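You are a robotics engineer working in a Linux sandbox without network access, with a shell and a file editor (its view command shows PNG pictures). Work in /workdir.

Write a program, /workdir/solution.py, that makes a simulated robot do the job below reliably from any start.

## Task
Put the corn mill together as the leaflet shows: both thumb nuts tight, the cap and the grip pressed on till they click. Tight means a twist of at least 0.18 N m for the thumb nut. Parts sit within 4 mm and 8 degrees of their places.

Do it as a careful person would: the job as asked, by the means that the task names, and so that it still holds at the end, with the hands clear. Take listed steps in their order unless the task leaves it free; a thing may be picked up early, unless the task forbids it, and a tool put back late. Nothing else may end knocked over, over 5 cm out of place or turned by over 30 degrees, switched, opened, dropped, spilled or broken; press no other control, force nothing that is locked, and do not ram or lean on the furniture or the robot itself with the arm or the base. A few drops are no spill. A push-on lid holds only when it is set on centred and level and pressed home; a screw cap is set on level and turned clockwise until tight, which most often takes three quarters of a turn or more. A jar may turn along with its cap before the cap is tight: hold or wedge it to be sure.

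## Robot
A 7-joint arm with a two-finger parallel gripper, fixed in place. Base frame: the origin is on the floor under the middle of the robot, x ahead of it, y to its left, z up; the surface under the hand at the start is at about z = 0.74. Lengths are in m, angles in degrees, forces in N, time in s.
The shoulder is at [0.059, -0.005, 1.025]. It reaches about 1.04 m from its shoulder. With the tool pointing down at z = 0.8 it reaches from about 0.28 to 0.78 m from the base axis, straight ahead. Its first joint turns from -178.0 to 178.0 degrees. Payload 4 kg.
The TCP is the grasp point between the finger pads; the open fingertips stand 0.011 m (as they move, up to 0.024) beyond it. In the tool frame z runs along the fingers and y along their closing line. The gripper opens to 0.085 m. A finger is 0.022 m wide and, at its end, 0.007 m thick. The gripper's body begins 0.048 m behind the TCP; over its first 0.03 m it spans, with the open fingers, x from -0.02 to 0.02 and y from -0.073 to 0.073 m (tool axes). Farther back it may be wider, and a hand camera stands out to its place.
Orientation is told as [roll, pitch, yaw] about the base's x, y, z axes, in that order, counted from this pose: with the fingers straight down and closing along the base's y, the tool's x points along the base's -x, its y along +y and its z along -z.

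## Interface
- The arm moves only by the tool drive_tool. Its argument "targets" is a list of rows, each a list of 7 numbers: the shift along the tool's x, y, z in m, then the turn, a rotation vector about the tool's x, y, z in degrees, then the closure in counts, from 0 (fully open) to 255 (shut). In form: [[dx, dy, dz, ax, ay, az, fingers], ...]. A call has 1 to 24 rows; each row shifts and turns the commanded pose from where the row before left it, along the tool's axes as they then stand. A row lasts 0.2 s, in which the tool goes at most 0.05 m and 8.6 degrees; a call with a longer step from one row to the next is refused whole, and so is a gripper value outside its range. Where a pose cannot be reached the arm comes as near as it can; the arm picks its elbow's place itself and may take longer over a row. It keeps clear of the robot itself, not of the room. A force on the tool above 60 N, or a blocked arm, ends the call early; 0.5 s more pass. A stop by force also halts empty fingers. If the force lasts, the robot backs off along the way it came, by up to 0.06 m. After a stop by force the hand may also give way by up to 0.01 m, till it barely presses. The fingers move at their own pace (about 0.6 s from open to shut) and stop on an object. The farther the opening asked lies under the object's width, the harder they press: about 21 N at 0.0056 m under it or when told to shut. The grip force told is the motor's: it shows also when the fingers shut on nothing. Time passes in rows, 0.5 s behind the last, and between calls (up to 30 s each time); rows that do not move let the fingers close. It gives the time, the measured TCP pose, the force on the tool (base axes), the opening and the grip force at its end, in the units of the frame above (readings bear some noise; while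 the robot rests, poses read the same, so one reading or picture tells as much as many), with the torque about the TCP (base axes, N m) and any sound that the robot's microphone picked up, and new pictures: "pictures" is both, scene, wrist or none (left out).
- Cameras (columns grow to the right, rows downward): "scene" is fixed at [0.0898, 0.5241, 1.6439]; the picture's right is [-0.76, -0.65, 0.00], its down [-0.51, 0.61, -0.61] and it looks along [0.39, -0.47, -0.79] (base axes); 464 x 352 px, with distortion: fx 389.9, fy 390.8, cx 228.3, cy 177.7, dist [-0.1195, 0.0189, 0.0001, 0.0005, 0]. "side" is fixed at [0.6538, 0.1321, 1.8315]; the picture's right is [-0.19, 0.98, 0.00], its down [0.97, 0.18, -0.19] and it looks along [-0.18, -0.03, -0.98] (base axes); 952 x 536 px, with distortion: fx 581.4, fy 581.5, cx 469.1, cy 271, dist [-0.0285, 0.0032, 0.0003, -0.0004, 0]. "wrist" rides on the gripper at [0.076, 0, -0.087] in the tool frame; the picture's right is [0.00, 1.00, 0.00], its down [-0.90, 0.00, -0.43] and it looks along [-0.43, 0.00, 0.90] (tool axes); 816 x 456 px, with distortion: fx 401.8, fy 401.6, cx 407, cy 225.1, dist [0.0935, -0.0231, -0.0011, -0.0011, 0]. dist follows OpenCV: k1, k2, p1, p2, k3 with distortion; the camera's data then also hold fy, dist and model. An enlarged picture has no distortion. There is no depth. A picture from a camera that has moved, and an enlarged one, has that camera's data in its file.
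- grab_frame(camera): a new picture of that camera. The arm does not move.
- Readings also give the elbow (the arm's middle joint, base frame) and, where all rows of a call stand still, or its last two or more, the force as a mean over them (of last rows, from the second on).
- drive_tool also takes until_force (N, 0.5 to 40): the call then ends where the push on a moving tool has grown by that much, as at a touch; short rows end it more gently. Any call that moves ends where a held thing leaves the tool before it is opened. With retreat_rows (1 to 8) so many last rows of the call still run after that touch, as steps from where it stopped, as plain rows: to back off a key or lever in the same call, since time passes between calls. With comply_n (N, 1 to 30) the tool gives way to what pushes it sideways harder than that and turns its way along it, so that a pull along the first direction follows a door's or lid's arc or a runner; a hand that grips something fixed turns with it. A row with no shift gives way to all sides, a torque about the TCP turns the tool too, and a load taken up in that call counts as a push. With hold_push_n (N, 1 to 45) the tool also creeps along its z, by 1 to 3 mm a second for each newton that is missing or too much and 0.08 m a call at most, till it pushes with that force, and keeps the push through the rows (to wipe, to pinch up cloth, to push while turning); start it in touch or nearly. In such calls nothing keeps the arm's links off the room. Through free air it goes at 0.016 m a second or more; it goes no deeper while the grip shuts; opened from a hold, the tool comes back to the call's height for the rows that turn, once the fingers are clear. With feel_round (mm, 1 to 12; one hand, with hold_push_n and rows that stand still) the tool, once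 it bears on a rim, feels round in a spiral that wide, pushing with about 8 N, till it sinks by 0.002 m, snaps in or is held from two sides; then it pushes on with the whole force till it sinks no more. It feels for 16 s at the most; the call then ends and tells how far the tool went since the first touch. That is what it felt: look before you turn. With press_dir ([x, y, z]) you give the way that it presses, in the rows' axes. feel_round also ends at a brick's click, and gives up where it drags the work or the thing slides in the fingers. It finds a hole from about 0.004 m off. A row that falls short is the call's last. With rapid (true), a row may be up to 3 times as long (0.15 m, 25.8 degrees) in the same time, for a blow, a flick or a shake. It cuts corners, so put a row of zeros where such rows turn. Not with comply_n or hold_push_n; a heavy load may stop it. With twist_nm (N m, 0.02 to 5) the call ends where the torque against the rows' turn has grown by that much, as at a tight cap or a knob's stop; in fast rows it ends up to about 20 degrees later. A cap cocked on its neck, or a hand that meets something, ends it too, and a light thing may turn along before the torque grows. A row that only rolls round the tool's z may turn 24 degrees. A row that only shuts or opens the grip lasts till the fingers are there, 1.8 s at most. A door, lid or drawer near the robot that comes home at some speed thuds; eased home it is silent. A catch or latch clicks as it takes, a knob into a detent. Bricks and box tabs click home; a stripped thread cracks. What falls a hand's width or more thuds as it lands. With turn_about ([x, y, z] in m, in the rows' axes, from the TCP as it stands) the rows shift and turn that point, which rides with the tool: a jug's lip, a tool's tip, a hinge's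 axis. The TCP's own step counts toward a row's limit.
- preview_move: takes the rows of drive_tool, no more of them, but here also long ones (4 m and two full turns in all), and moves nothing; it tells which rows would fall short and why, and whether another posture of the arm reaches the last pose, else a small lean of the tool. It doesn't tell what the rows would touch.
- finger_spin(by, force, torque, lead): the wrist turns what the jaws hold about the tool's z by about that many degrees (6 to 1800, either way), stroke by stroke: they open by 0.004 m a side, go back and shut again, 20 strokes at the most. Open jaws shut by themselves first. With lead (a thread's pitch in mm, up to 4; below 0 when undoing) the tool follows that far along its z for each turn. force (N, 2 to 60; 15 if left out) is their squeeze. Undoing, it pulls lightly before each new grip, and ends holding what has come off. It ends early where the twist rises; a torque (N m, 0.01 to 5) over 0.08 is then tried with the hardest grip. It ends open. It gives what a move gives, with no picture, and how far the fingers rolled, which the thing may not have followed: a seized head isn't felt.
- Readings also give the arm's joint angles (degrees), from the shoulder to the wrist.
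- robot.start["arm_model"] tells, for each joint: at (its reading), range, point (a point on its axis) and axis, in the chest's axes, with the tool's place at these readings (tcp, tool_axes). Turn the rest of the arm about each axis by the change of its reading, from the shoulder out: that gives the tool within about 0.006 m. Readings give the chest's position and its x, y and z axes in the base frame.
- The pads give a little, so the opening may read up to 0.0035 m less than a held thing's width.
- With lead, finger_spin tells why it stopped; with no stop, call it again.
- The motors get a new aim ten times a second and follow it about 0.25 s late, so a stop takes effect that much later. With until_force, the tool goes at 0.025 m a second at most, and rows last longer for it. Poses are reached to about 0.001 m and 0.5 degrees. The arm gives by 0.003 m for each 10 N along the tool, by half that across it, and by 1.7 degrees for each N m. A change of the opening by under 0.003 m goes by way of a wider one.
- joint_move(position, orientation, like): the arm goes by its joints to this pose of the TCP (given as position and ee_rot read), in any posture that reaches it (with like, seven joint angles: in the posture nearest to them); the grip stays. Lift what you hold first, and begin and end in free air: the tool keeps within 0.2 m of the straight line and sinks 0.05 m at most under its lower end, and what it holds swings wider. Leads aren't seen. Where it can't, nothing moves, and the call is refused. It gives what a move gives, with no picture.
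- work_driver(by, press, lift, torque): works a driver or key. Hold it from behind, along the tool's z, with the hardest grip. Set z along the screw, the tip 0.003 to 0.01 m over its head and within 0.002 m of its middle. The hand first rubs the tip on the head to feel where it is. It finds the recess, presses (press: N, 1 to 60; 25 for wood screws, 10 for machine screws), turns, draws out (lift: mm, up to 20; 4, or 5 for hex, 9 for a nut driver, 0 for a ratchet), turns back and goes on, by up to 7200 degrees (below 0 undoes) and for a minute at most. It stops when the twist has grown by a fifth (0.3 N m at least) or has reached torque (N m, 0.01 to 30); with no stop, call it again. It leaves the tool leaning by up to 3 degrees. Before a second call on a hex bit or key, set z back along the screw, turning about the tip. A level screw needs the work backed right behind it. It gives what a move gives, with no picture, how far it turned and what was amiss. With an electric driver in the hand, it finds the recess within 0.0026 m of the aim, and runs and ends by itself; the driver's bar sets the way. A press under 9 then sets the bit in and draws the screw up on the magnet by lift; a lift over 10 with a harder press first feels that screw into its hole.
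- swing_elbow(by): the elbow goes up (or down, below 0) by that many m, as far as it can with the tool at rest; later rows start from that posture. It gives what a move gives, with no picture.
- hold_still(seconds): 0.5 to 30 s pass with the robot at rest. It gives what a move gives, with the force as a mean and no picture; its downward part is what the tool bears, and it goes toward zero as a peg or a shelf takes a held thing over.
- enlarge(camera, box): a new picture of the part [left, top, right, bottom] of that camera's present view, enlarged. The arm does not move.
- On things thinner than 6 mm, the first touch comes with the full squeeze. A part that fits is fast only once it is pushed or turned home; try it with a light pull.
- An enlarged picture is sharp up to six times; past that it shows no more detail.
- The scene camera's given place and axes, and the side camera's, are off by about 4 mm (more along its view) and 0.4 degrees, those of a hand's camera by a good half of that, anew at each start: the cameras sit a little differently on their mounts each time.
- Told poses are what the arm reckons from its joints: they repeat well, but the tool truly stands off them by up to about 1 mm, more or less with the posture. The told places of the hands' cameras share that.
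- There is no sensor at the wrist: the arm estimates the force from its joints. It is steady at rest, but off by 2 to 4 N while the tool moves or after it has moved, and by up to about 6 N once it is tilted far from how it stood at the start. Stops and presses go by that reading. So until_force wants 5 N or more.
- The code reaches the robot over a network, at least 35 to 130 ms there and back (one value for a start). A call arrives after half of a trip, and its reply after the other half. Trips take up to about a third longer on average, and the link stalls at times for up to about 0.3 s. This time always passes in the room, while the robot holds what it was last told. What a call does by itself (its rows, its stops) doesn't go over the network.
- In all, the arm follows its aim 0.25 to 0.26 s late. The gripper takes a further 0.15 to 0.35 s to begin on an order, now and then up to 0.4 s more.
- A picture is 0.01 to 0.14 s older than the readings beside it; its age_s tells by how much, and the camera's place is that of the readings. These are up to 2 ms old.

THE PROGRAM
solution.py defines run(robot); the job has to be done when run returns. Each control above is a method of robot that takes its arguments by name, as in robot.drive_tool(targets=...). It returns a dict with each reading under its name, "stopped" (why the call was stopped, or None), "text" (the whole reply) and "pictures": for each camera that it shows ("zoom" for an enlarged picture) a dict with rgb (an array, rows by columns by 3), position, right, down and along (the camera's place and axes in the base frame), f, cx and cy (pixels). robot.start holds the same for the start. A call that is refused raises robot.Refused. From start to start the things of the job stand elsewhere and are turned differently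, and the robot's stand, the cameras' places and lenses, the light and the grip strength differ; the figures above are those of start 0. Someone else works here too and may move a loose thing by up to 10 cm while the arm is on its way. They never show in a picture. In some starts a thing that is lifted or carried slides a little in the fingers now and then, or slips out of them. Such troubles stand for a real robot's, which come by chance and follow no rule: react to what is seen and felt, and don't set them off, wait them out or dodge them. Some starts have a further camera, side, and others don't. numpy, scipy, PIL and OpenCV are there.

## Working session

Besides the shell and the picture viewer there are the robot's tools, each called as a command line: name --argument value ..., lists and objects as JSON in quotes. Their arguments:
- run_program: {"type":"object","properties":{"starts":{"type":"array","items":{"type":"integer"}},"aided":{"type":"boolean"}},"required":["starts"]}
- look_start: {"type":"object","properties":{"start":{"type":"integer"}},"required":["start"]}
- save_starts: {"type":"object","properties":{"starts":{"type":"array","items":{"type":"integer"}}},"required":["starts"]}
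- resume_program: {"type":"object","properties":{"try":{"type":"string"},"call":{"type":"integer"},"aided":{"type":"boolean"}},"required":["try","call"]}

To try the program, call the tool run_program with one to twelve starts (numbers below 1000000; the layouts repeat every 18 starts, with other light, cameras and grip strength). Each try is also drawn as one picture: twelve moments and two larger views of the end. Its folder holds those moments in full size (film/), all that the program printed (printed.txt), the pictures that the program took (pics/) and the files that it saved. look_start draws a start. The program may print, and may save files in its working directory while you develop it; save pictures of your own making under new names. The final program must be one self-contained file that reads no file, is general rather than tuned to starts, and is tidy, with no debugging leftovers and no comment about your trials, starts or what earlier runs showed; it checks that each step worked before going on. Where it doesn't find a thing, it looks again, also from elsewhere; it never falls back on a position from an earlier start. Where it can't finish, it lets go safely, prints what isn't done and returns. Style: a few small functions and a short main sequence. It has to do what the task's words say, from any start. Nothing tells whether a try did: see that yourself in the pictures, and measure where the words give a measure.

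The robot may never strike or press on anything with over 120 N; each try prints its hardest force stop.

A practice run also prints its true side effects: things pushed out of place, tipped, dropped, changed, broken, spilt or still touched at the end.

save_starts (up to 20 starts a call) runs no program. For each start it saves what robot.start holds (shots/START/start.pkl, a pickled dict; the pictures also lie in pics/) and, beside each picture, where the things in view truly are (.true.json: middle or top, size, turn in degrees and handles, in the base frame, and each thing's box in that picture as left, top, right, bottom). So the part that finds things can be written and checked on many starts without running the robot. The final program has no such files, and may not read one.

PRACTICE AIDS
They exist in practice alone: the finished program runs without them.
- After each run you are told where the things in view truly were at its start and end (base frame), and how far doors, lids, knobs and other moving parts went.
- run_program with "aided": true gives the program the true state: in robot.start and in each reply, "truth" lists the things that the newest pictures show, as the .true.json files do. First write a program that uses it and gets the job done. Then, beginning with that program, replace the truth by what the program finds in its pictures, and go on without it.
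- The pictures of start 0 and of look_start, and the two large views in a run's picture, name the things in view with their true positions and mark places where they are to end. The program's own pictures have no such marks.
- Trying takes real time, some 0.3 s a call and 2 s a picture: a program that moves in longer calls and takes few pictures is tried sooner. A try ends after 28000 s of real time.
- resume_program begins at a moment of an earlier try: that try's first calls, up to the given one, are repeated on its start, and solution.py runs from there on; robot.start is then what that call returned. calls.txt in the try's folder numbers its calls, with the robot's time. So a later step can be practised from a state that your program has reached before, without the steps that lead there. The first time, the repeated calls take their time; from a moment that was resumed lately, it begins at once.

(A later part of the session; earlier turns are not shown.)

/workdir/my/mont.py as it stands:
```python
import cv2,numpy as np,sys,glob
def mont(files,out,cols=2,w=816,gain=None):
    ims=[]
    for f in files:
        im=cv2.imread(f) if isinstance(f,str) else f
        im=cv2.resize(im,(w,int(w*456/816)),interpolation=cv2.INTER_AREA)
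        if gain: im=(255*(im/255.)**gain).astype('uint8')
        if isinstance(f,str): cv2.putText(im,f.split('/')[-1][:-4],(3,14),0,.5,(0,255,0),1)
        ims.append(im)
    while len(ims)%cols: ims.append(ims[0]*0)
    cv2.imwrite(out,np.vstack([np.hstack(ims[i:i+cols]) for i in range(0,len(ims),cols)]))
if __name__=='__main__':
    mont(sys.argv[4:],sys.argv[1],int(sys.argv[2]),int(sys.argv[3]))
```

```bash
cd /workdir; cmp solution.py my/final_036.py && echo same; wc -l solution.py; ls; ls tries 2>/dev/null | tail -15; cat my/zt.py | head -40
```

```text
same
2209 solution.py
__pycache__
my
pics
runs
shots
solution.py
src
start0
# zt.py cols width run:t,t,t ...  montage of the zoom pictures nearest to the robot's times (t0-t1 = range)
import sys,glob,os,re
sys.path.insert(0,'/workdir/my')
from mont import mont
def pics(r):
    l=sorted(glob.glob(f'/workdir/runs/{r}/pics/*_zoom.png'),key=lambda f:int(os.path.basename(f).split('_')[0]))
    ts=[float(x.split()[1]) for x in open(f'/workdir/runs/{r}/calls.txt') if 'enlarge' in x]
    return list(zip(ts[len(ts)-len(l):],l))
if __name__=='__main__':
    fs=[]
    for a in sys.argv[3:]:
        r,i=a.split(':'); l=pics(r)
        for k in i.split(','):
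            if '-' in k: a,b=map(float,k.split('-')); fs+=[f for t,f in l if a<=t<=b]
            else: fs.append(min(l,key=lambda c:abs(c[0]-float(k)))[1])
    if os.path.exists('/workdir/my/m.png'): os.remove('/workdir/my/m.png')
    mont(fs,'/workdir/my/m.png',int(sys.argv[1]),int(sys.argv[2])); print([os.path.basename(f) for f in fs])
```

```bash
cd /workdir; wc -l src/*.py; cat src/55_look.py
```

```text
    18 src/00_head.py
   242 src/10_geom.py
   215 src/20_parts.py
   152 src/30_fit.py
   128 src/35_search.py
    75 src/37_heap.py
   179 src/40_arm.py
   225 src/50_bench.py
   313 src/55_look.py
   259 src/60_handle.py
   380 src/70_steps.py
    47 src/80_main.py
  2233 total
# ---------------------------------------------------------------- finding things

# How far a pose may be off when the thing is known to lie level, and when it may lie anyhow.
FLAT = spread([4, 4, 0.2], [0.05, 0.05, 3])
FREE = spread([4, 4, 3], [7, 7, 4])

# Rounds of pictures from above: azimuths, and the camera's distance from the shoulder and its height.
ROUNDS = [((35, 15, -5, -25, -45, -65), 0.49, 1.30), ((-75, -55, -35, -15, 5, 25, 45), 0.36, 1.27),
          ((40, 12, -16, -44, -72), 0.62, 1.20)]


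def level_under(bench, points):
    """The height of the table or the board under each point."""
    level = np.full(len(points), TABLE)
    for board in bench.boards:
        if board.T is not None:
            over = (np.abs(apply(inverse(board.T), points)[:, :2]) < BOARD.high[:2] - MM).all(1)
            level[over] = TABLE + BOARD.high[2]
    return level


def levels_near(bench, spot, reach=0.012):
    return np.unique(level_under(bench, spot + reach * np.array([turn(Z, a) @ X for a in range(0, 360, 30)])))


def leanings(bench, thing, T):
    """The poses in which a thing near T may lean on the edge of a board."""
    found, middle = [], apply(T, thing.shape.middle)
    for side in (side for board in bench.boards if board.T is not None for side in board.alike(board.T)):
        out, along, _ = (apply(inverse(side) @ T, thing.shape.hull) - BOARD.high * X).T
        if out.min() < 8 * MM and out.max() > -4 * MM and np.abs(along).min() < BOARD.high[1]:
            for angle in (6, 15, 24) if thing.shape.radius > 0.04 else (15, 30, 45):
                leaned = pose(middle, turn(side[:3, 1], angle)) @ shifted(T, -middle)
                points = apply(leaned, thing.shape.cloud)
                found.append(shifted(leaned, Z * (level_under(bench, points) - points[:, 2]).max()))
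    return found


def showing(thing, T, views):
    """The three nearest of the views that show a thing at T."""
    views = [v for v in views if v.shows(apply(T, thing.shape.hull[::5])).mean() > 0.4]
    return sorted(views, key=lambda v: np.linalg.norm(v.T[:3, 3] - T[:3, 3]))[:3]


def refit(bench, thing, T, views):
    """Fits a thing near T to pictures from above: (pose, score)."""
    views = showing(thing, T, views)
    return fit(thing.shape, T, views, FLAT, (4, 2, 1), bench.others(thing, *bench.boards)) if views else (T, 0)


def likeliest(bench, survey, thing):
    """The pose that the survey suggests for a thing, or None."""
    loose, found = thing in bench.parts, []
    taken = [(b.middle, 0.2) for b in bench.boards if b.T is not None and thing in bench.boards]
    for rest, level in itertools.product(range(len(thing.rests)), (0, BOARD.high[2]) if loose else (0,)):
        for score, T in survey.proposals(thing, rest, TABLE + level, 10):
            middle = apply(T, thing.shape.middle)
            if loose:
                score -= 0.1 * (rest > 0) + 2 * max(np.linalg.norm(middle - bench.mill.middle) - 0.5, 0)
                score -= 0.15 * (np.abs(levels_near(bench, middle) - TABLE - level).min() > MM)
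            if all(np.linalg.norm(spot - middle) > room for spot, room in taken + thing.misses):
                found.append((score, T))
    found.sort(key=lambda c: -c[0])
    best = (0.8 if loose else 1.0, None)
    for score, T in (c for c in found[:7] if c[0] > found[0][0] - 0.3):
        T, matched = refit(bench, thing, T, survey.views)
        best = max(best, (score + matched, T), key=lambda c: c[0])
    return best[1]


def locate(bench, views):
    """Gives a rough pose to each thing that has none; what is known hides its place from the rest."""
    survey, hiding = Survey(views), []
    order = sorted(bench.parts, key=lambda p: (p.T is None, p.name == "spindle", -p.shape.radius))
    for thing in [bench.leaflet, bench.mill, bench.napkin, *bench.boards, *order]:
        if thing.T is None:
            survey.cover(hiding)
            hiding = []
            if thing is bench.napkin:
                thing.shape, thing.T = survey.napkin()
            else:
                thing.T = likeliest(bench, survey, thing)
        if thing is bench.mill and thing.T is None:
            return
        if thing.T is not None and thing not in bench.boards:
            hiding.append((thing.shape, thing.T))


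def guesses(bench, thing, T, middle):
    """The poses in which a thing may lie that was seen from afar, turned about as in T, with its middle there."""
    if thing.shape.radius < 0.04:
        turns = [turn(Z, a) @ R for R in thing.rests for a in range(0, 360, 360 if abs(R[2, 2]) > 0.99 else 30)]
    else:
        turns = [T[:3, :3], turn(Z, 180) @ T[:3, :3]][:1 + (thing.period == 360)]
    flat = [thing.resting(R, middle, level) for level in levels_near(bench, middle) for R in turns]
    leaning = [T for start in flat[:1 + (thing.period == 360)] for T in leanings(bench, thing, start)]
    seen = pose(middle - T[:3, :3] @ thing.shape.middle, T[:3, :3])
    lengthwise = thing.shape.radius * T[:3, np.ptp(thing.shape.hull, axis=0).argmax()]
    return [*flat, *leaning, *(shifted(seen, share * lengthwise) for share in np.linspace(-0.4, 0.4, 9))]


def overturned(bench, thing, T):
    """The other ways in which a long thing may lie along the same line as at T."""
    def course(R):
        flat = thing.shape.cloud @ R[:2].T
        return heading(np.linalg.svd(flat - flat.mean(0), full_matrices=False)[2][0])

    middle = apply(T, thing.shape.middle)
    return [thing.resting(turn(Z, course(T[:3, :3]) - course(R) + a) @ R, middle, level)
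            for R in thing.rests for a in (0, 180) for level in levels_near(bench, middle)]


def steady(bench, thing, T, supports):
    """Whether a thing at T has the table, a board or one of the supports under it on all sides of its middle."""
    points = apply(T, thing.shape.cloud)
    gaps = np.min([points[:, 2] - level_under(bench, points)] + [
        t.shape.distance(apply(inverse(t.T), points)) for t in supports
        if np.linalg.norm(t.middle - points[0]) < t.shape.radius + 2 * thing.shape.radius], 0)
    feet = cv2.convexHull(np.float32(points[gaps < max(gaps.min(), 0) + 4 * MM, :2]))
    return cv2.pointPolygonTest(feet, tuple(points.mean(0)[:2]), True) > -6 * MM


def best_fit(bench, thing, starts, views):
    """The best of the fits from these poses: (pose, score). Things that float, sink in or would topple score less."""
    others = bench.others(thing, *bench.boards)
    vague = [t for t in bench.standing(*bench.boards) if not t.score or t is thing]
    known = bench.standing(*vague, *bench.boards)

    def judged(start, reaches):
        T, matched = fit(thing.shape, start, views, FREE, reaches, others)
        middle = apply(T, thing.shape.middle)
        taken = any(np.linalg.norm(middle - t.middle) < 0.01 for t in known if t.shape is thing.shape)
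        unsound = 40 * max(abs(bench.gap(thing.shape, T, 0.02, vague)) - 2 * MM, 0) + taken
        return T, matched - unsound - 0.12 * (not steady(bench, thing, T, known))

    def evidence(found):
        eyes = [apply(inverse(found[0]), view.T[:3, 3]) for view in views]
        return (found[1] - 0.12) * sum(thing.shape.outline(eye)[:, 13].sum() for eye in eyes)

    rough = [T for T, _ in sorted((judged(T, (4, 2.5, 1.2)) for T in starts), key=evidence, reverse=True)]
    rough = [T for i, T in enumerate(rough)
             if all(np.abs(apply(T - other, thing.shape.hull)).max() > 2 * MM for other in rough[:i])]
    T, score = max((judged(T, (2, 1, 0.6, 0.4)) for T in rough[:3]), key=evidence)
    R = thing.levelled(T)
    if angle_of(R.T @ T[:3, :3]) < 4:
        middle, bottom = apply(T, thing.shape.middle), apply(T, thing.shape.hull)[:, 2].min()
        level = min(levels_near(bench, middle), key=lambda z: abs(z - bottom))
        flat, matched = fit(thing.shape, thing.resting(R, middle, level), views, FLAT, (1.5, 0.7, 0.4), others)
        if matched > score - 0.04:
            return flat, matched
    return T, score


def look_at(bench, points, distance, wish, margin=0.025):
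    """A picture of the points from that distance; wish gives the cost of the camera's orientation."""
    arm, middle, choices = bench.arm, (points.min(0) + points.max(0)) / 2, []
    for slant, azimuth in [(0, 0), *itertools.product((22, 42), range(0, 360, 30))]:
        for roll in range(0, 360, 30):
            R = turn(Z, azimuth) @ turn(Y, slant) @ turn(Z, roll) @ DOWN
            T = pose(middle - distance * R[:, 2], R) @ inverse(CAMERA)
            effort = bench.pose_cost(T) + bench.bump_cost(T) + angle_of(inverse(arm.aim) @ T) / 120
            choices.append((effort + wish(R), T))
    for cost, T in sorted(choices, key=lambda c: c[0]):
        if cost < np.inf and bench.passes([T], 0.03, TABLE + 0.145):
            bench.travel(T)
            return bench.picture(points, margin)
    raise Trouble("no place to look from")


def two_looks(bench, part, T, distance=0.33):
    """Two pictures of a part at T, from sides on which little hides it."""
    points, others = apply(T, part.shape.hull), bench.others(part, *bench.scenery)
    spots = apply(T, part.shape.cloud[::len(part.shape.cloud) // 40])

    @functools.cache
    def hidden(along):
        eye = points.mean(0) - distance * np.array(along)
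        behind = [shape.hides(apply(inverse(at), spots), apply(inverse(at), eye)) for shape, at in others]
        return np.any(behind, 0).mean()

    def look(wish):
        return look_at(bench, points, distance, lambda R: wish(R[:, 2]) + 4 * hidden(tuple(R[:, 2].round(3))))

    first = look(lambda along: abs(between(along, -Z) - 22) / 50)
    return [first, look(lambda along: max(0, 40 - between(along, first.T[:3, 2])) / 10)]


def inspect(bench, part):
    """Looks closely at a roughly found part; it may turn out to be its like, or nothing."""
    rough, middle, views = part.T, part.middle, two_looks(bench, part, part.T)
    kinds = {p.shape: p for p in [*bench.loose(), part] if p is part or p.tint == part.tint == "brass" and not p.score}
    part.T = None
    fits = {p: best_fit(bench, p, guesses(bench, p, rough, middle), views) for p in kinds.values()}
    if all(score < part.good + 0.1 for _, score in fits.values()):
        T, heap = fits[part][0], Heap(part, middle, views, bench.others(part))
        fits[part] = best_fit(bench, part, [T, *overturned(bench, part, T), *heap.guesses(0.03)], views)
    found = max(fits, key=lambda p: fits[p][1])
    T, score = fits[found]
    note(bench, f"inspect {part.name}: {found.name} {score:.2f} at {T[:3, 3].round(3)} tilt {tilt_of(T):.0f}")
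    if score < found.good:
        part.misses.append((middle, 0.02))
    else:
        part.T, found.T, found.score = found.T, T, score
        bench.footing.append(T[:3, 3])


def rummage(bench, part, middle):
    """Looks from all sides for a part that may have fallen on or against something near a spot, or into its place."""
    middle, home = np.r_[middle[:2], TABLE + 0.08], bench.mill.T @ part.home
    points = middle + np.array(list(itertools.product((-0.13, 0.13), (-0.13, 0.13), (-0.08, 0.08))))
    views = [look_at(bench, points, 0.38, lambda R: between(R[:, 2], turn(Z, azimuth) @ [0.6, 0, -1]) / 15)
             for azimuth in (-110, -30, 30, 110)]
    starts = Heap(part, middle, views, bench.others(part)).guesses(0.15)
    T, score = best_fit(bench, part, starts + [shifted(home, height * MM * Z) for height in (0, 6, 17)], views)
    note(bench, f"rummage {part.name} {score:.2f} at {((inverse(bench.mill.T) @ T)[:3, 3] / MM).round()} tilt {tilt_of(T):.0f}", (part, middle, views))
    if score > 0.6 * part.good:
        part.T = T
        inspect(bench, part)


def openness(bench, T, views):
    """Above zero if the drawer's opening shows where it would with the mill at T, below zero if a wall does."""
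    contrasts = []
    for view in views:
        reds = []
        for xs in ((-20, -10, 0, 10, 20), (-55, -45, -38, 38, 45, 55)):
            points = apply(T, np.array([(x, -60.5, z) for x in xs for z in range(18, 44, 4)]) * MM)
            seen = view.shows(points, [(BODY, T), *bench.others(bench.mill)])
            if seen.mean() > 0.4 and between(view.T[:3, 3] - points[0], -T[:3, 1]) < 78:
                reds.append(np.median(sample(view.rgb, view.project(points[seen])[0])[:, 0]) + 8.0)
        if len(reds) == 2:
            contrasts.append(np.log(reds[1] / reds[0]) - 0.3)
    return np.median(contrasts) if contrasts else 0


def inspect_mill(bench):
    """Finds the mill's exact pose and its front from three sides, and corrects the camera's mount on the way."""
    mill, views = bench.mill, []
    for way in ((0, -1, -1), (0, 0, -1), (0, 1, -1)):
        def wish(R):
            return between(R[:, 2], mill.T[:3, :3] @ way) / 15 + sum(
                max(0, 80 - between(R[:, 0], v.T[:3, 0])) / 40 for v in views)
        views.append(look_at(bench, apply(mill.T, BODY.hull), 0.36, wish, 0.015))
    for yaw in (0, 7, -7, 14, -14):
        T, score = fit(BODY, mill.T @ pose(R=turn(Z, yaw)), views, FLAT, (5, 3, 1.5, 0.7), bench.others(mill))
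        if score > 0.45:
            break
    if score > 0.3:
        T, score = fit(BODY, T, views, FLAT, (3, 1.5, 0.7, 0.4), bench.others(mill), learn=True)
    fronts = [(openness(bench, side, views), side) for side in mill.alike(T)]
    note(bench, f"mill {score:.2f} at {T[:3, 3].round(4)} {heading(T[:3, 0]):.1f} {[round(f[0], 2) for f in fronts]}")
    if score < 0.4 or not (bench.parts[0].mounted or abs(fronts[0][0] - fronts[1][0]) > 0.1):
        raise Trouble("the mill does not show clearly")
    bench.shift_mill(T if bench.parts[0].mounted else max(fronts, key=lambda f: f[0])[1])
    mill.score = score


def forget_moved(bench, views):
    """Drops the poses of the things that the views do not show in their places."""
    for thing in bench.standing(bench.leaflet, bench.napkin, *(p for p in bench.parts if p.mounted)):
        T, matched = refit(bench, thing, thing.T, views)
        if showing(thing, T, views) and (matched < 0.3 or np.linalg.norm(T[:3, 3] - thing.T[:3, 3]) > 5 * MM):
            note(bench, f"forgetting {thing.name} {matched:.2f}")
            thing.T = thing.score = None


def look_closer(bench, views, before):
    """Finds in the views what has no pose, and inspects it; before is where the mill last stood, if known."""
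    locate(bench, views)
    if bench.mill.T is None:
        return
    if not bench.mill.score:
        if before is not None:
            now, bench.mill.T = bench.mill.T, before
            bench.shift_mill(min(bench.mill.alike(now), key=lambda T: angle_of(inverse(before) @ T)))
        inspect_mill(bench)
    while rough := [p for p in bench.loose() if p.T is not None and not p.score]:
        inspect(bench, min(rough, key=lambda p: np.linalg.norm(p.middle - bench.arm.aim[:3, 3])))


def search(bench, wanted):
    """Looks over the table, round after round, for the mill and the wanted parts; the first of these is needed now."""
    mill, needed, views, before = bench.mill, wanted[0], [], bench.mill.T
    for part in bench.parts:
        part.misses = []
    for azimuths, distance, height in ROUNDS:
        for azimuth in azimuths:
            bench.go_overhead(azimuth, distance, height)
            views.append(bench.picture())
        if len(views) == len(azimuths):
            forget_moved(bench, views)
        look_closer(bench, views, before)
        if mill.score and not all(part.score for part in wanted):
            look_closer(bench, views, before)
            aside = needed.fell is not None and np.linalg.norm((needed.fell - mill.middle)[:2]) > 0.1
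            for spot in [needed.fell] * bool(aside) + [mill.middle]:
                if not needed.score:
                    rummage(bench, needed, spot)
        if all(thing.score for thing in (mill, *wanted)):
            return
    for thing in (mill, needed):
        if not thing.score:
            raise Trouble(f"the {thing.name} is not to be found")


def calibrate(bench):
    """Corrects the camera's mount by how it sees the finger pads."""
    bench.go_overhead()
    view = bench.picture()
    view.covers = []
    fit(pads(bench.arm.width), view.tool, [view], spread(0.01, 0.01), (4, 3, 2, 1, 0.5, 0.4), learn=True)
```

```bash
cd /workdir; ls runs | tail -14; ls runs/037_start244 runs/037_start244/film; cat runs/037_start244/printed.txt; cat src/37_heap.py; python3 my/zt.py 3 540 037_start244:500-545
```

```text
036_start229
036_start231
037_start234
037_start237
037_start241
037_start242
037_start243
037_start244
037_start245
037_start247
037_start248
037_start249
037_start250
037_start251
runs/037_start244:
calls.txt
film
film.png
pics
printed.txt
solution.py

runs/037_start244/film:
00_0s.png
01_71s.png
02_107s.png
03_185s.png
04_295s.png
05_432s.png
06_681s.png
07_887s.png
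08_1106s.png
09_1371s.png
10_1608s.png
11_1943s.png
Mounting the spindle: stopped in row 13: the held thing left the tool.
Mounting the spindle: stopped in row 14: the held thing left the tool.
Mounting the spindle: the spindle is not to be found.
Mounting the spindle: the spindle is not to be found.
Mounting the spindle: the spindle is not to be found.
Mounting the spindle: the spindle is not to be found.
Mounting the spindle: the spindle is not to be found.
Mounting the spindle: the spindle is not to be found.
Not done: spindle, hopper, bar, nut, nut, crank, cap, grip.
class Heap:
    """The search for a part that lies anyhow on or against other things, by the edges that those leave unexplained."""
    CELL, SIZE = 4 * MM, 160

    def __init__(self, part, middle, views, others):
        self.part, self.middle, self.views, self.luck = part, middle, views, np.random.default_rng()
        points = np.vstack([apply(T, shape.cloud) for shape, T in others])
        heights = np.full((self.SIZE, self.SIZE), TABLE, np.float32)
        np.maximum.at(heights, self.cells(points), points[:, 2])
        self.heights = cv2.morphologyEx(heights, cv2.MORPH_CLOSE, np.ones((3, 3)))
        self.clues = [self.unexplained(view, others) for view in views]
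        lengths = part.shape.edges[:, 13] * (1 + 2 * part.shape.edges[:, 12])
        self.rows = self.luck.choice(part.shape.edges, 300, p=lengths / lengths.sum())

    def cells(self, points):
        cells = np.rint((points[..., :2] - self.middle[:2]) / self.CELL).astype(int) + self.SIZE // 2
        return tuple(np.moveaxis(np.clip(cells, 0, self.SIZE - 1), -1, 0))

    def unexplained(self, view, others):
        """For eight directions, how far (pixels) the nearest such edge of the part's tint lies."""
        gx, gy = view.gradients(0.8)
        edges = (cv2.Canny(gx, gy, 250, 500, L2gradient=True) > 0) & ~cover_mask(view, view.covers)
        known = np.zeros(edges.shape, np.uint8)
        for shape, T in others:
            for pixel in view.project(apply(T, shape.outline(apply(inverse(T), view.T[:3, 3]))[:, :3]))[0]:
                cv2.circle(known, np.clip(pixel, -9, 999).astype(int).tolist(), 3, 1, -1)
        edges &= (known == 0) & (cv2.dilate(tint_share(view.rgb, self.part.tint), np.ones((5, 5))) > 0.5)
        runs = np.degrees(np.angle(((gx + 1j * gy) ** 2).sum(2))) / 2 + 90
        blanks = (~edges | (np.abs(wrap(runs - 22.5 * k, 180)) > 20) for k in range(8))
        return np.array([cv2.distanceTransform(np.uint8(blank), cv2.DIST_L2, 3) for blank in blanks])

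    def support(self, R, spots, width):
        """How well the part's edges are borne out when it is turned by each R, with its middle at each spot."""
        rows, total = self.rows, 0
        for view, clues in zip(self.views, self.clues):
            toward, middle = view.T[:3, :3].T @ R, apply(inverse(view.T), spots)
            x, y, z = np.moveaxis(toward @ (rows[:, :3] - self.part.shape.middle).T + middle[..., None], 1, 0)
            run, eye = toward[:, :2] @ rows[:, 3:6].T, -(unit(middle)[:, None] @ toward)[:, 0]
            a, b = eye @ rows[:, 6:9].T, eye @ rows[:, 9:12].T
            shown = np.where(rows[:, 12] > 0, np.maximum(a, b) > 0, np.abs(a + b) < 0.4)
            weight = shown * np.hypot(run[:, 0], run[:, 1])
            column, row = (np.clip(v / z * view.f + centre, 0, size - 1).astype(int)
                           for v, centre, size in zip((x, y), view.centre, view.size))
            off = clues[np.rint(np.arctan2(run[:, 1], run[:, 0]) * 8 / np.pi).astype(int) % 8, row, column] * z / view.f
            total = total + (weight * (np.exp(-0.5 * (off / width) ** 2) - 0.3)).sum(1)
        return total

    def strewn(self, count, reach):
        """Turns and spots of the part, dropped at random within reach of the middle."""
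        luck, shape = self.luck, self.part.shape
        tips = luck.normal(size=(count, 3)) * luck.choice([0.03, 0.15, 0.4, 1.5], (count, 1))
        yaws = Rotation.from_rotvec(luck.uniform(0, 2 * np.pi, (count, 1)) * Z)
        R = (yaws * Rotation.from_rotvec(tips)).as_matrix() @ luck.choice([np.eye(3), *self.part.rests], count)
        spots = self.middle + luck.uniform(-reach, reach, (count, 3)) * [1, 1, 0]
        points = (luck.choice(shape.cloud, 150) - shape.middle) @ R.transpose(0, 2, 1) + spots[:, None]
        lifts = np.sort(self.heights[self.cells(points)] - points[..., 2], 1)
        return R, spots + lifts[np.arange(count), luck.choice([-1, -4, -12], count), None] * Z

    def guesses(self, reach):
        """The likeliest poses: the best of many random ones, each improved by small changes."""
        batches = [self.strewn(2000, reach) for _ in range(25)]
        scores = np.concatenate([self.support(*batch, 5 * MM) for batch in batches])
        R, spots = (np.concatenate(values) for values in zip(*batches))
        for width, count in ((5, 400), (4, 400), (3, 200), (3, 200), (2, 100), (2, 50), (1.5, 30), (1.5, 12)):
            best = np.argsort(-scores)[:count]
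            R, spots, scores = R[best], spots[best], np.full(count, -np.inf)
            for size in np.r_[0, self.luck.uniform(0.3, 1.2, 20)] * width * MM:
                tips = Rotation.from_rotvec(self.luck.normal(size=(count, 3)) * size / self.part.shape.radius)
                tried = tips.as_matrix() @ R, spots + self.luck.normal(size=(count, 3)) * size
                found = self.support(*tried, width * MM)
                better = found > scores
                R[better], spots[better], scores[better] = tried[0][better], tried[1][better], found[better]
        return [pose(spot - turned @ self.part.shape.middle, turned) for turned, spot in zip(R, spots)]


['290_zoom.png', '293_zoom.png', '296_zoom.png', '301_zoom.png', '309_zoom.png', '314_zoom.png']
```

View /workdir/my/m.png

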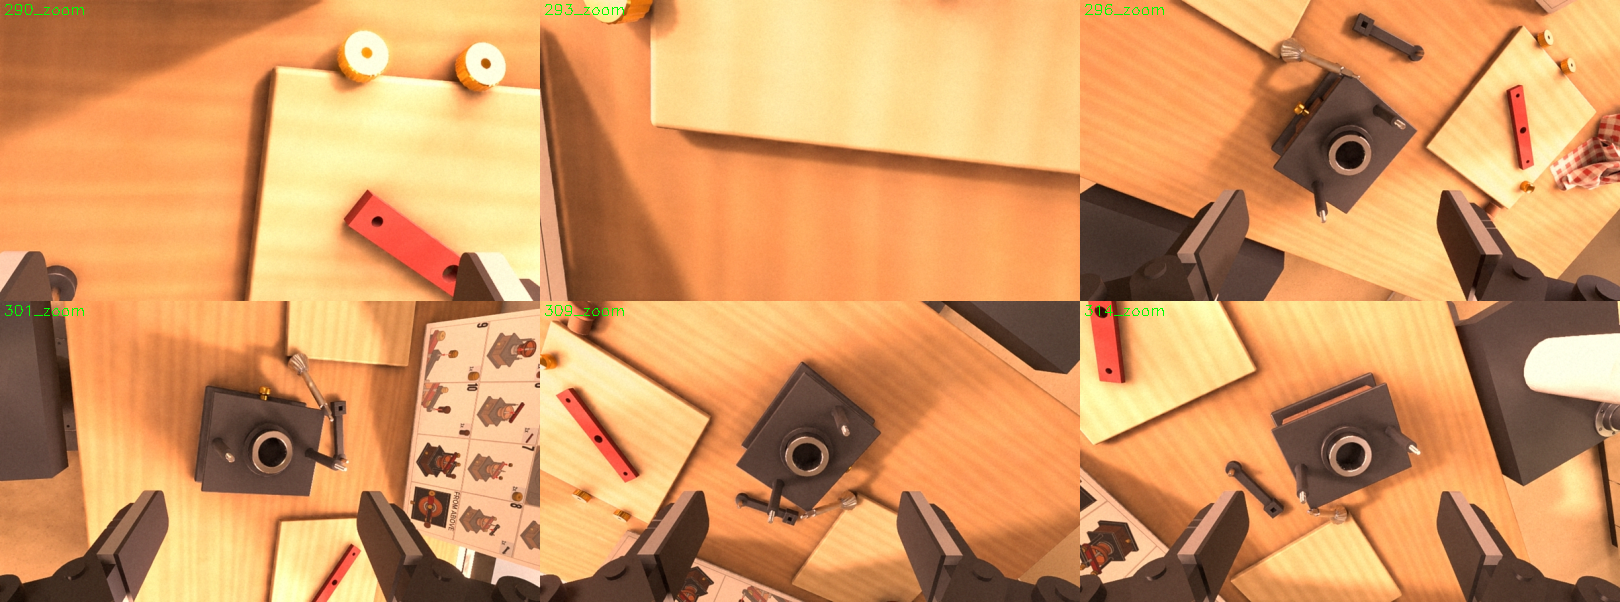

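```bash
cd /workdir; cat my/offl.py; echo ----; cat my/devtail.py; echo ----; cat my/resume.py; echo ----; cat my/build.sh; echo ----; cat src/80_main.py; echo ---; cat my/devdrop2.py; ls my | head -150
```

```text
exec(open('/workdir/my/dev.py').read())
import types
def note(b,t,d=None): print(t)
def bench_of(run,idx):
    s=pickle.load(open(f'runs/{run}/state{idx}.pkl','rb'))
    robot=types.SimpleNamespace(start={**s['start'],'pictures':{'wrist':{**s['lens'],'rgb':np.zeros(s['lens']['rgb'],np.uint8)}}})
    b=Bench(robot)
    for t,(T,sc,m) in zip([b.mill,*b.parts,*b.scenery],s['things']): t.T,t.score,t.mounted=T,sc,m
    b.mount.T,b.mount.stiff=s['mount']
    if s['napkin'] is not None: b.napkin.shape=Shape([Lathe(s['napkin'])])
    b.footing=s['footing']
    return b
def view_of(b,run,n,w):
    v=View(loadpic(f'runs/{run}/pics/{n}_zoom'),b.mount); v.tool=v.told@inverse(CAMERA); v.covers=[(hand(round(w)),v.tool)]
    b.arm.reading={**b.arm.reading,'width':w*MM,'grip_force':25}
    return v
if __name__=='__main__':
  for run,idx,pi,w,tip,ns,sc in (('015_start69',0,2,11.9,74,('201','233','253'),.5),('015_start57',9,9,29.3,24,('721','757','760'),.76)):
    b=bench_of(run,idx); p=b.parts[pi]; p.score=sc
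    for n in ns:
        g=Grasp(pose([0,0,(tip+fingertip(p.grasps[0].width))*MM],DOWN),p.grasps[0].width,0,0)
        b.held,b.grasp,b.hold=p,g,inverse(g.T); t=time.process_time()
        check_hold(b,view_of(b,run,n,w)); print('   ',n,round(time.process_time()-t,1))
----


# ---- development only
import pickle, sys, time, traceback
_mount = mount
_log = open("log.txt", "w")


def note(bench, text, data=None):
    if data:
        pickle.dump((snapshot(bench), bench.parts.index(data[0]), data[1], [(v.rgb, v.told, v.f, v.centre, v.covers[0][1], bench.arm.width) for v in data[2]]), open(f"heap{bench.arm.reading['t']:.0f}.pkl", "wb"))
    print(f"[{bench.arm.reading['t']:.0f}] {text}", file=_log, flush=True)
    if text.startswith("TROUBLE") and not isinstance(sys.exc_info()[1], Trouble):
        print(traceback.format_exc()[-400:], file=_log, flush=True)
        if 'BUGS' in globals():
            raise SystemExit
        globals()['BUGS'] = 1
        text = "TROUBLE BUG " + text
    if text.startswith(("TROUBLE BUG", "TWISTED", "INJECTED")):
        print(f"[{bench.arm.reading['t']:.0f}] {'slip' if 'held thing left' in text else text[:90].replace('TROUBLE ', '')}", end="; ")


def snapshot(bench):
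    things = [bench.mill, *bench.parts, *bench.scenery]
    return dict(things=[(t.T, t.score, t.mounted) for t in things], mount=(bench.mount.T, bench.mount.stiff),
                napkin=None if bench.napkin.shape is None else bench.napkin.shape.solids[0].outline / MM,
                footing=bench.footing, aim=bench.arm.aim, opening=bench.arm.opening, t=bench.arm.reading["t"],
                start={k: v for k, v in bench.robot.start.items() if k != "pictures"},
                lens={k: (v.shape if k == "rgb" else v) for k, v in bench.lens.items()})


def mount(bench, part):
    if part is not globals().get('_last'):
        globals()['_last'] = part
        pickle.dump(snapshot(bench), open(f"state{bench.parts.index(part)}.pkl", "wb"))
        note(bench, f"== {part.name} cpu {time.process_time():.0f} q {bench.arm.reading['joint angles']}")
    _mount(bench, part)
----


def restore(robot, folder, index):
    s = pickle.load(open(f"/workdir/runs/{folder}/state{index}.pkl", "rb"))
    lens = {**s["lens"], "rgb": np.zeros(s["lens"]["rgb"], np.uint8)}
    robot.start = {**s["start"], **robot.start, "pictures": {"wrist": lens}}
    robot.start["arm_model"], robot.start["chest position"] = s["start"]["arm_model"], s["start"]["chest position"]
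    b = Bench(robot)
    for t, (T, score, mounted) in zip([b.mill, *b.parts, *b.scenery], s["things"]):
        t.T, t.score, t.mounted = T, score, mounted
    b.mount.T, b.mount.stiff = s["mount"]
    if s["napkin"] is not None:
        b.napkin.shape = Shape([Lathe(s["napkin"])])
    b.footing, b.arm.aim, b.arm.opening = s["footing"], s["aim"], s["opening"]
    return b
----
#!/bin/bash
# build.sh extra files...
cd /workdir; cat src/[0-8]*.py "$@" > solution.py; python3 -m py_compile solution.py
----
# ---------------------------------------------------------------- the job

TRIES = 8


def clear_hand(bench):
    """Gets the hand empty and clear; a held part that finds no place is lowered till it rests, and let go."""
    for last in (False, False, True):
        try:
            if last and (part := bench.held):
                bench.arm.feel(shifted(bench.arm.aim, -0.3 * Z), step=5 * MM)
                let_go(bench)
                forget(part)
            return recover(bench)
        except Exception as trouble:
            note(bench, f"TROUBLE in recovery: {trouble}")
            print(f"Clearing the hand: {trouble}.")


def mount(bench, part):
    """Puts one part in its place, after a new search for whatever is not known to be where it was."""
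    bench.arm.clicked = False
    if not all(thing.score for thing in (bench.mill, *bench.loose())):
        search(bench, [part, *bench.loose()])
    part.mounted = part.mounted or in_place(bench, part)
    STEPS.get(part.name, set_on)(bench, part)
    bench.bumps.clear()


def run(robot):
    bench, troubles, done = Bench(robot), collections.Counter(), 0
    with contextlib.suppress(Trouble):
        calibrate(bench)
    while done < len(bench.parts) and troubles[part := bench.parts[done]] < TRIES:
        try:
            mount(bench, part)
            done += 1
        except Exception as trouble:
            note(bench, f"TROUBLE {trouble}")
            print(f"Mounting the {part.name}: {trouble}.")
            troubles[part] += 1
            clear_hand(bench)
            if part.name == "hopper":
                done -= 1  # The spindle stands free till the hopper is on, so it is checked again.
    clear_hand(bench)
    left = ", ".join(part.name for part in bench.parts[done:])
    print(f"Not done: {left}." if left else "The mill is put together.")
---


# ---- practice harness: lets parts go on their way to the mill
_hover, _luck, _seen, _note = hover, np.random.default_rng(), set(), note
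CHANCE, _fails = {"drawer": 0.25, "ring": 0.3, "spindle": 0.4, "hopper": 0.4, "bar": 0.5, "nut": 0.5, "crank": 0.8, "cap": 0.7, "grip": 0.7}, []


def hover(bench, goal, entry):
    part, arm = bench.held, bench.arm
    if np.linalg.norm(entry) > 0 and part not in _seen:
        _seen.add(part)
        if _luck.random() < CHANCE[part.name]:
            start = arm.aim
            stops = bench.way_to(shifted(goal, entry + HOVER * Z) @ inverse(bench.hold))
            path = line(start, stops[0], 0.04) + arm.sweep(stops, 0.025, 8)
            away = [np.linalg.norm((apply(T @ bench.hold, part.shape.middle) - bench.mill.middle)[:2]) for T in path]
            limit = _luck.uniform(0.125, 0.19)
            k = next((i for i, d in enumerate(away) if d < limit), len(path) - 3)
            k = max(k - 2, 1)
            arm.follow(path[:k])
            note(bench, f"INJECTED {part.name} at {away[k]:.2f} height {(arm.pose @ bench.hold)[2, 3] - TABLE:.2f}")
            arm.opening = min(arm.width + 8, OPEN)
            try:
                arm.drive(path[k:k + 2] + [path[k + 1]] * 2)
            except Trouble:
                pass
            arm.move(shifted(arm.aim, 0.05 * Z))
            arm.fingers(0)
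            raise Trouble("dropped on purpose")
    return _hover(bench, goal, entry)


def note(bench, text, data=None):
    if "on purpose" not in text:
        _note(bench, text, data)
    if text.startswith("=="):
        _fails.clear()
    if text.startswith(("TROUBLE not found", "TROUBLE no way")):
        _fails.append(1)
        if len(_fails) >= 2:
            bench.robot.grab_frame(camera="scene")
            raise SystemExit
__pycache__
base.py
build.sh
c1.py
c2.py
cache_18.pkl
cache_19.pkl
cache_20.pkl
cache_21.pkl
cache_22.pkl
cache_23.pkl
cache_24.pkl
cache_25.pkl
cache_26.pkl
cache_27.pkl
cache_28.pkl
cache_29.pkl
cache_30.pkl
cache_31.pkl
cache_32.pkl
cache_33.pkl
cache_34.pkl
cache_35.pkl
callof.py
col.pkl
d1.py
d2.py
d3.py
d4.py
d5.py
d6.py
d7.py
d8.py
d9.py
data.py
dev.py
devdrop.py
devdrop2.py
devtail.py
dry.py
dryall.sh
ed.py
exact_18.pkl
exact_19.pkl
exact_20.pkl
exact_21.pkl
exact_22.pkl
exact_23.pkl
exact_24.pkl
exact_25.pkl
exact_26.pkl
exact_27.pkl
exact_28.pkl
exact_29.pkl
exact_30.pkl
exact_31.pkl
exact_32.pkl
exact_33.pkl
exact_34.pkl
exact_35.pkl
exp1.py
exp2.py
exp3.py
exp4.py
exp5.py
exp6.py
exp7.py
expbase.py
final.py
final_032.py
final_036.py
flip.py
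flip2.py
insp.py
leaf.png
m.png
mont.py
mount9.pkl
nap_18.pkl
nap_19.pkl
nap_20.pkl
nap_21.pkl
nap_22.pkl
nap_23.pkl
nap_24.pkl
nap_25.pkl
nap_26.pkl
nap_27.pkl
nap_28.pkl
nap_29.pkl
nap_30.pkl
nap_31.pkl
nap_32.pkl
nap_33.pkl
nap_34.pkl
nap_35.pkl
o1.txt
o2.txt
offl.py
params.py
plot.py
rests.py
resume.py
seed.py
side_0.png
side_1.png
side_2.png
sol_015.py
sol_019.py
src_015
src_019
src_024
src_027
src_028
src_032
src_036
t1.py
t10.py
t2.py
t3.py
t4.py
t5.py
t6.py
t7.py
t8.py
t9.py
truth.py
unused.py
z.py
zt.py
```

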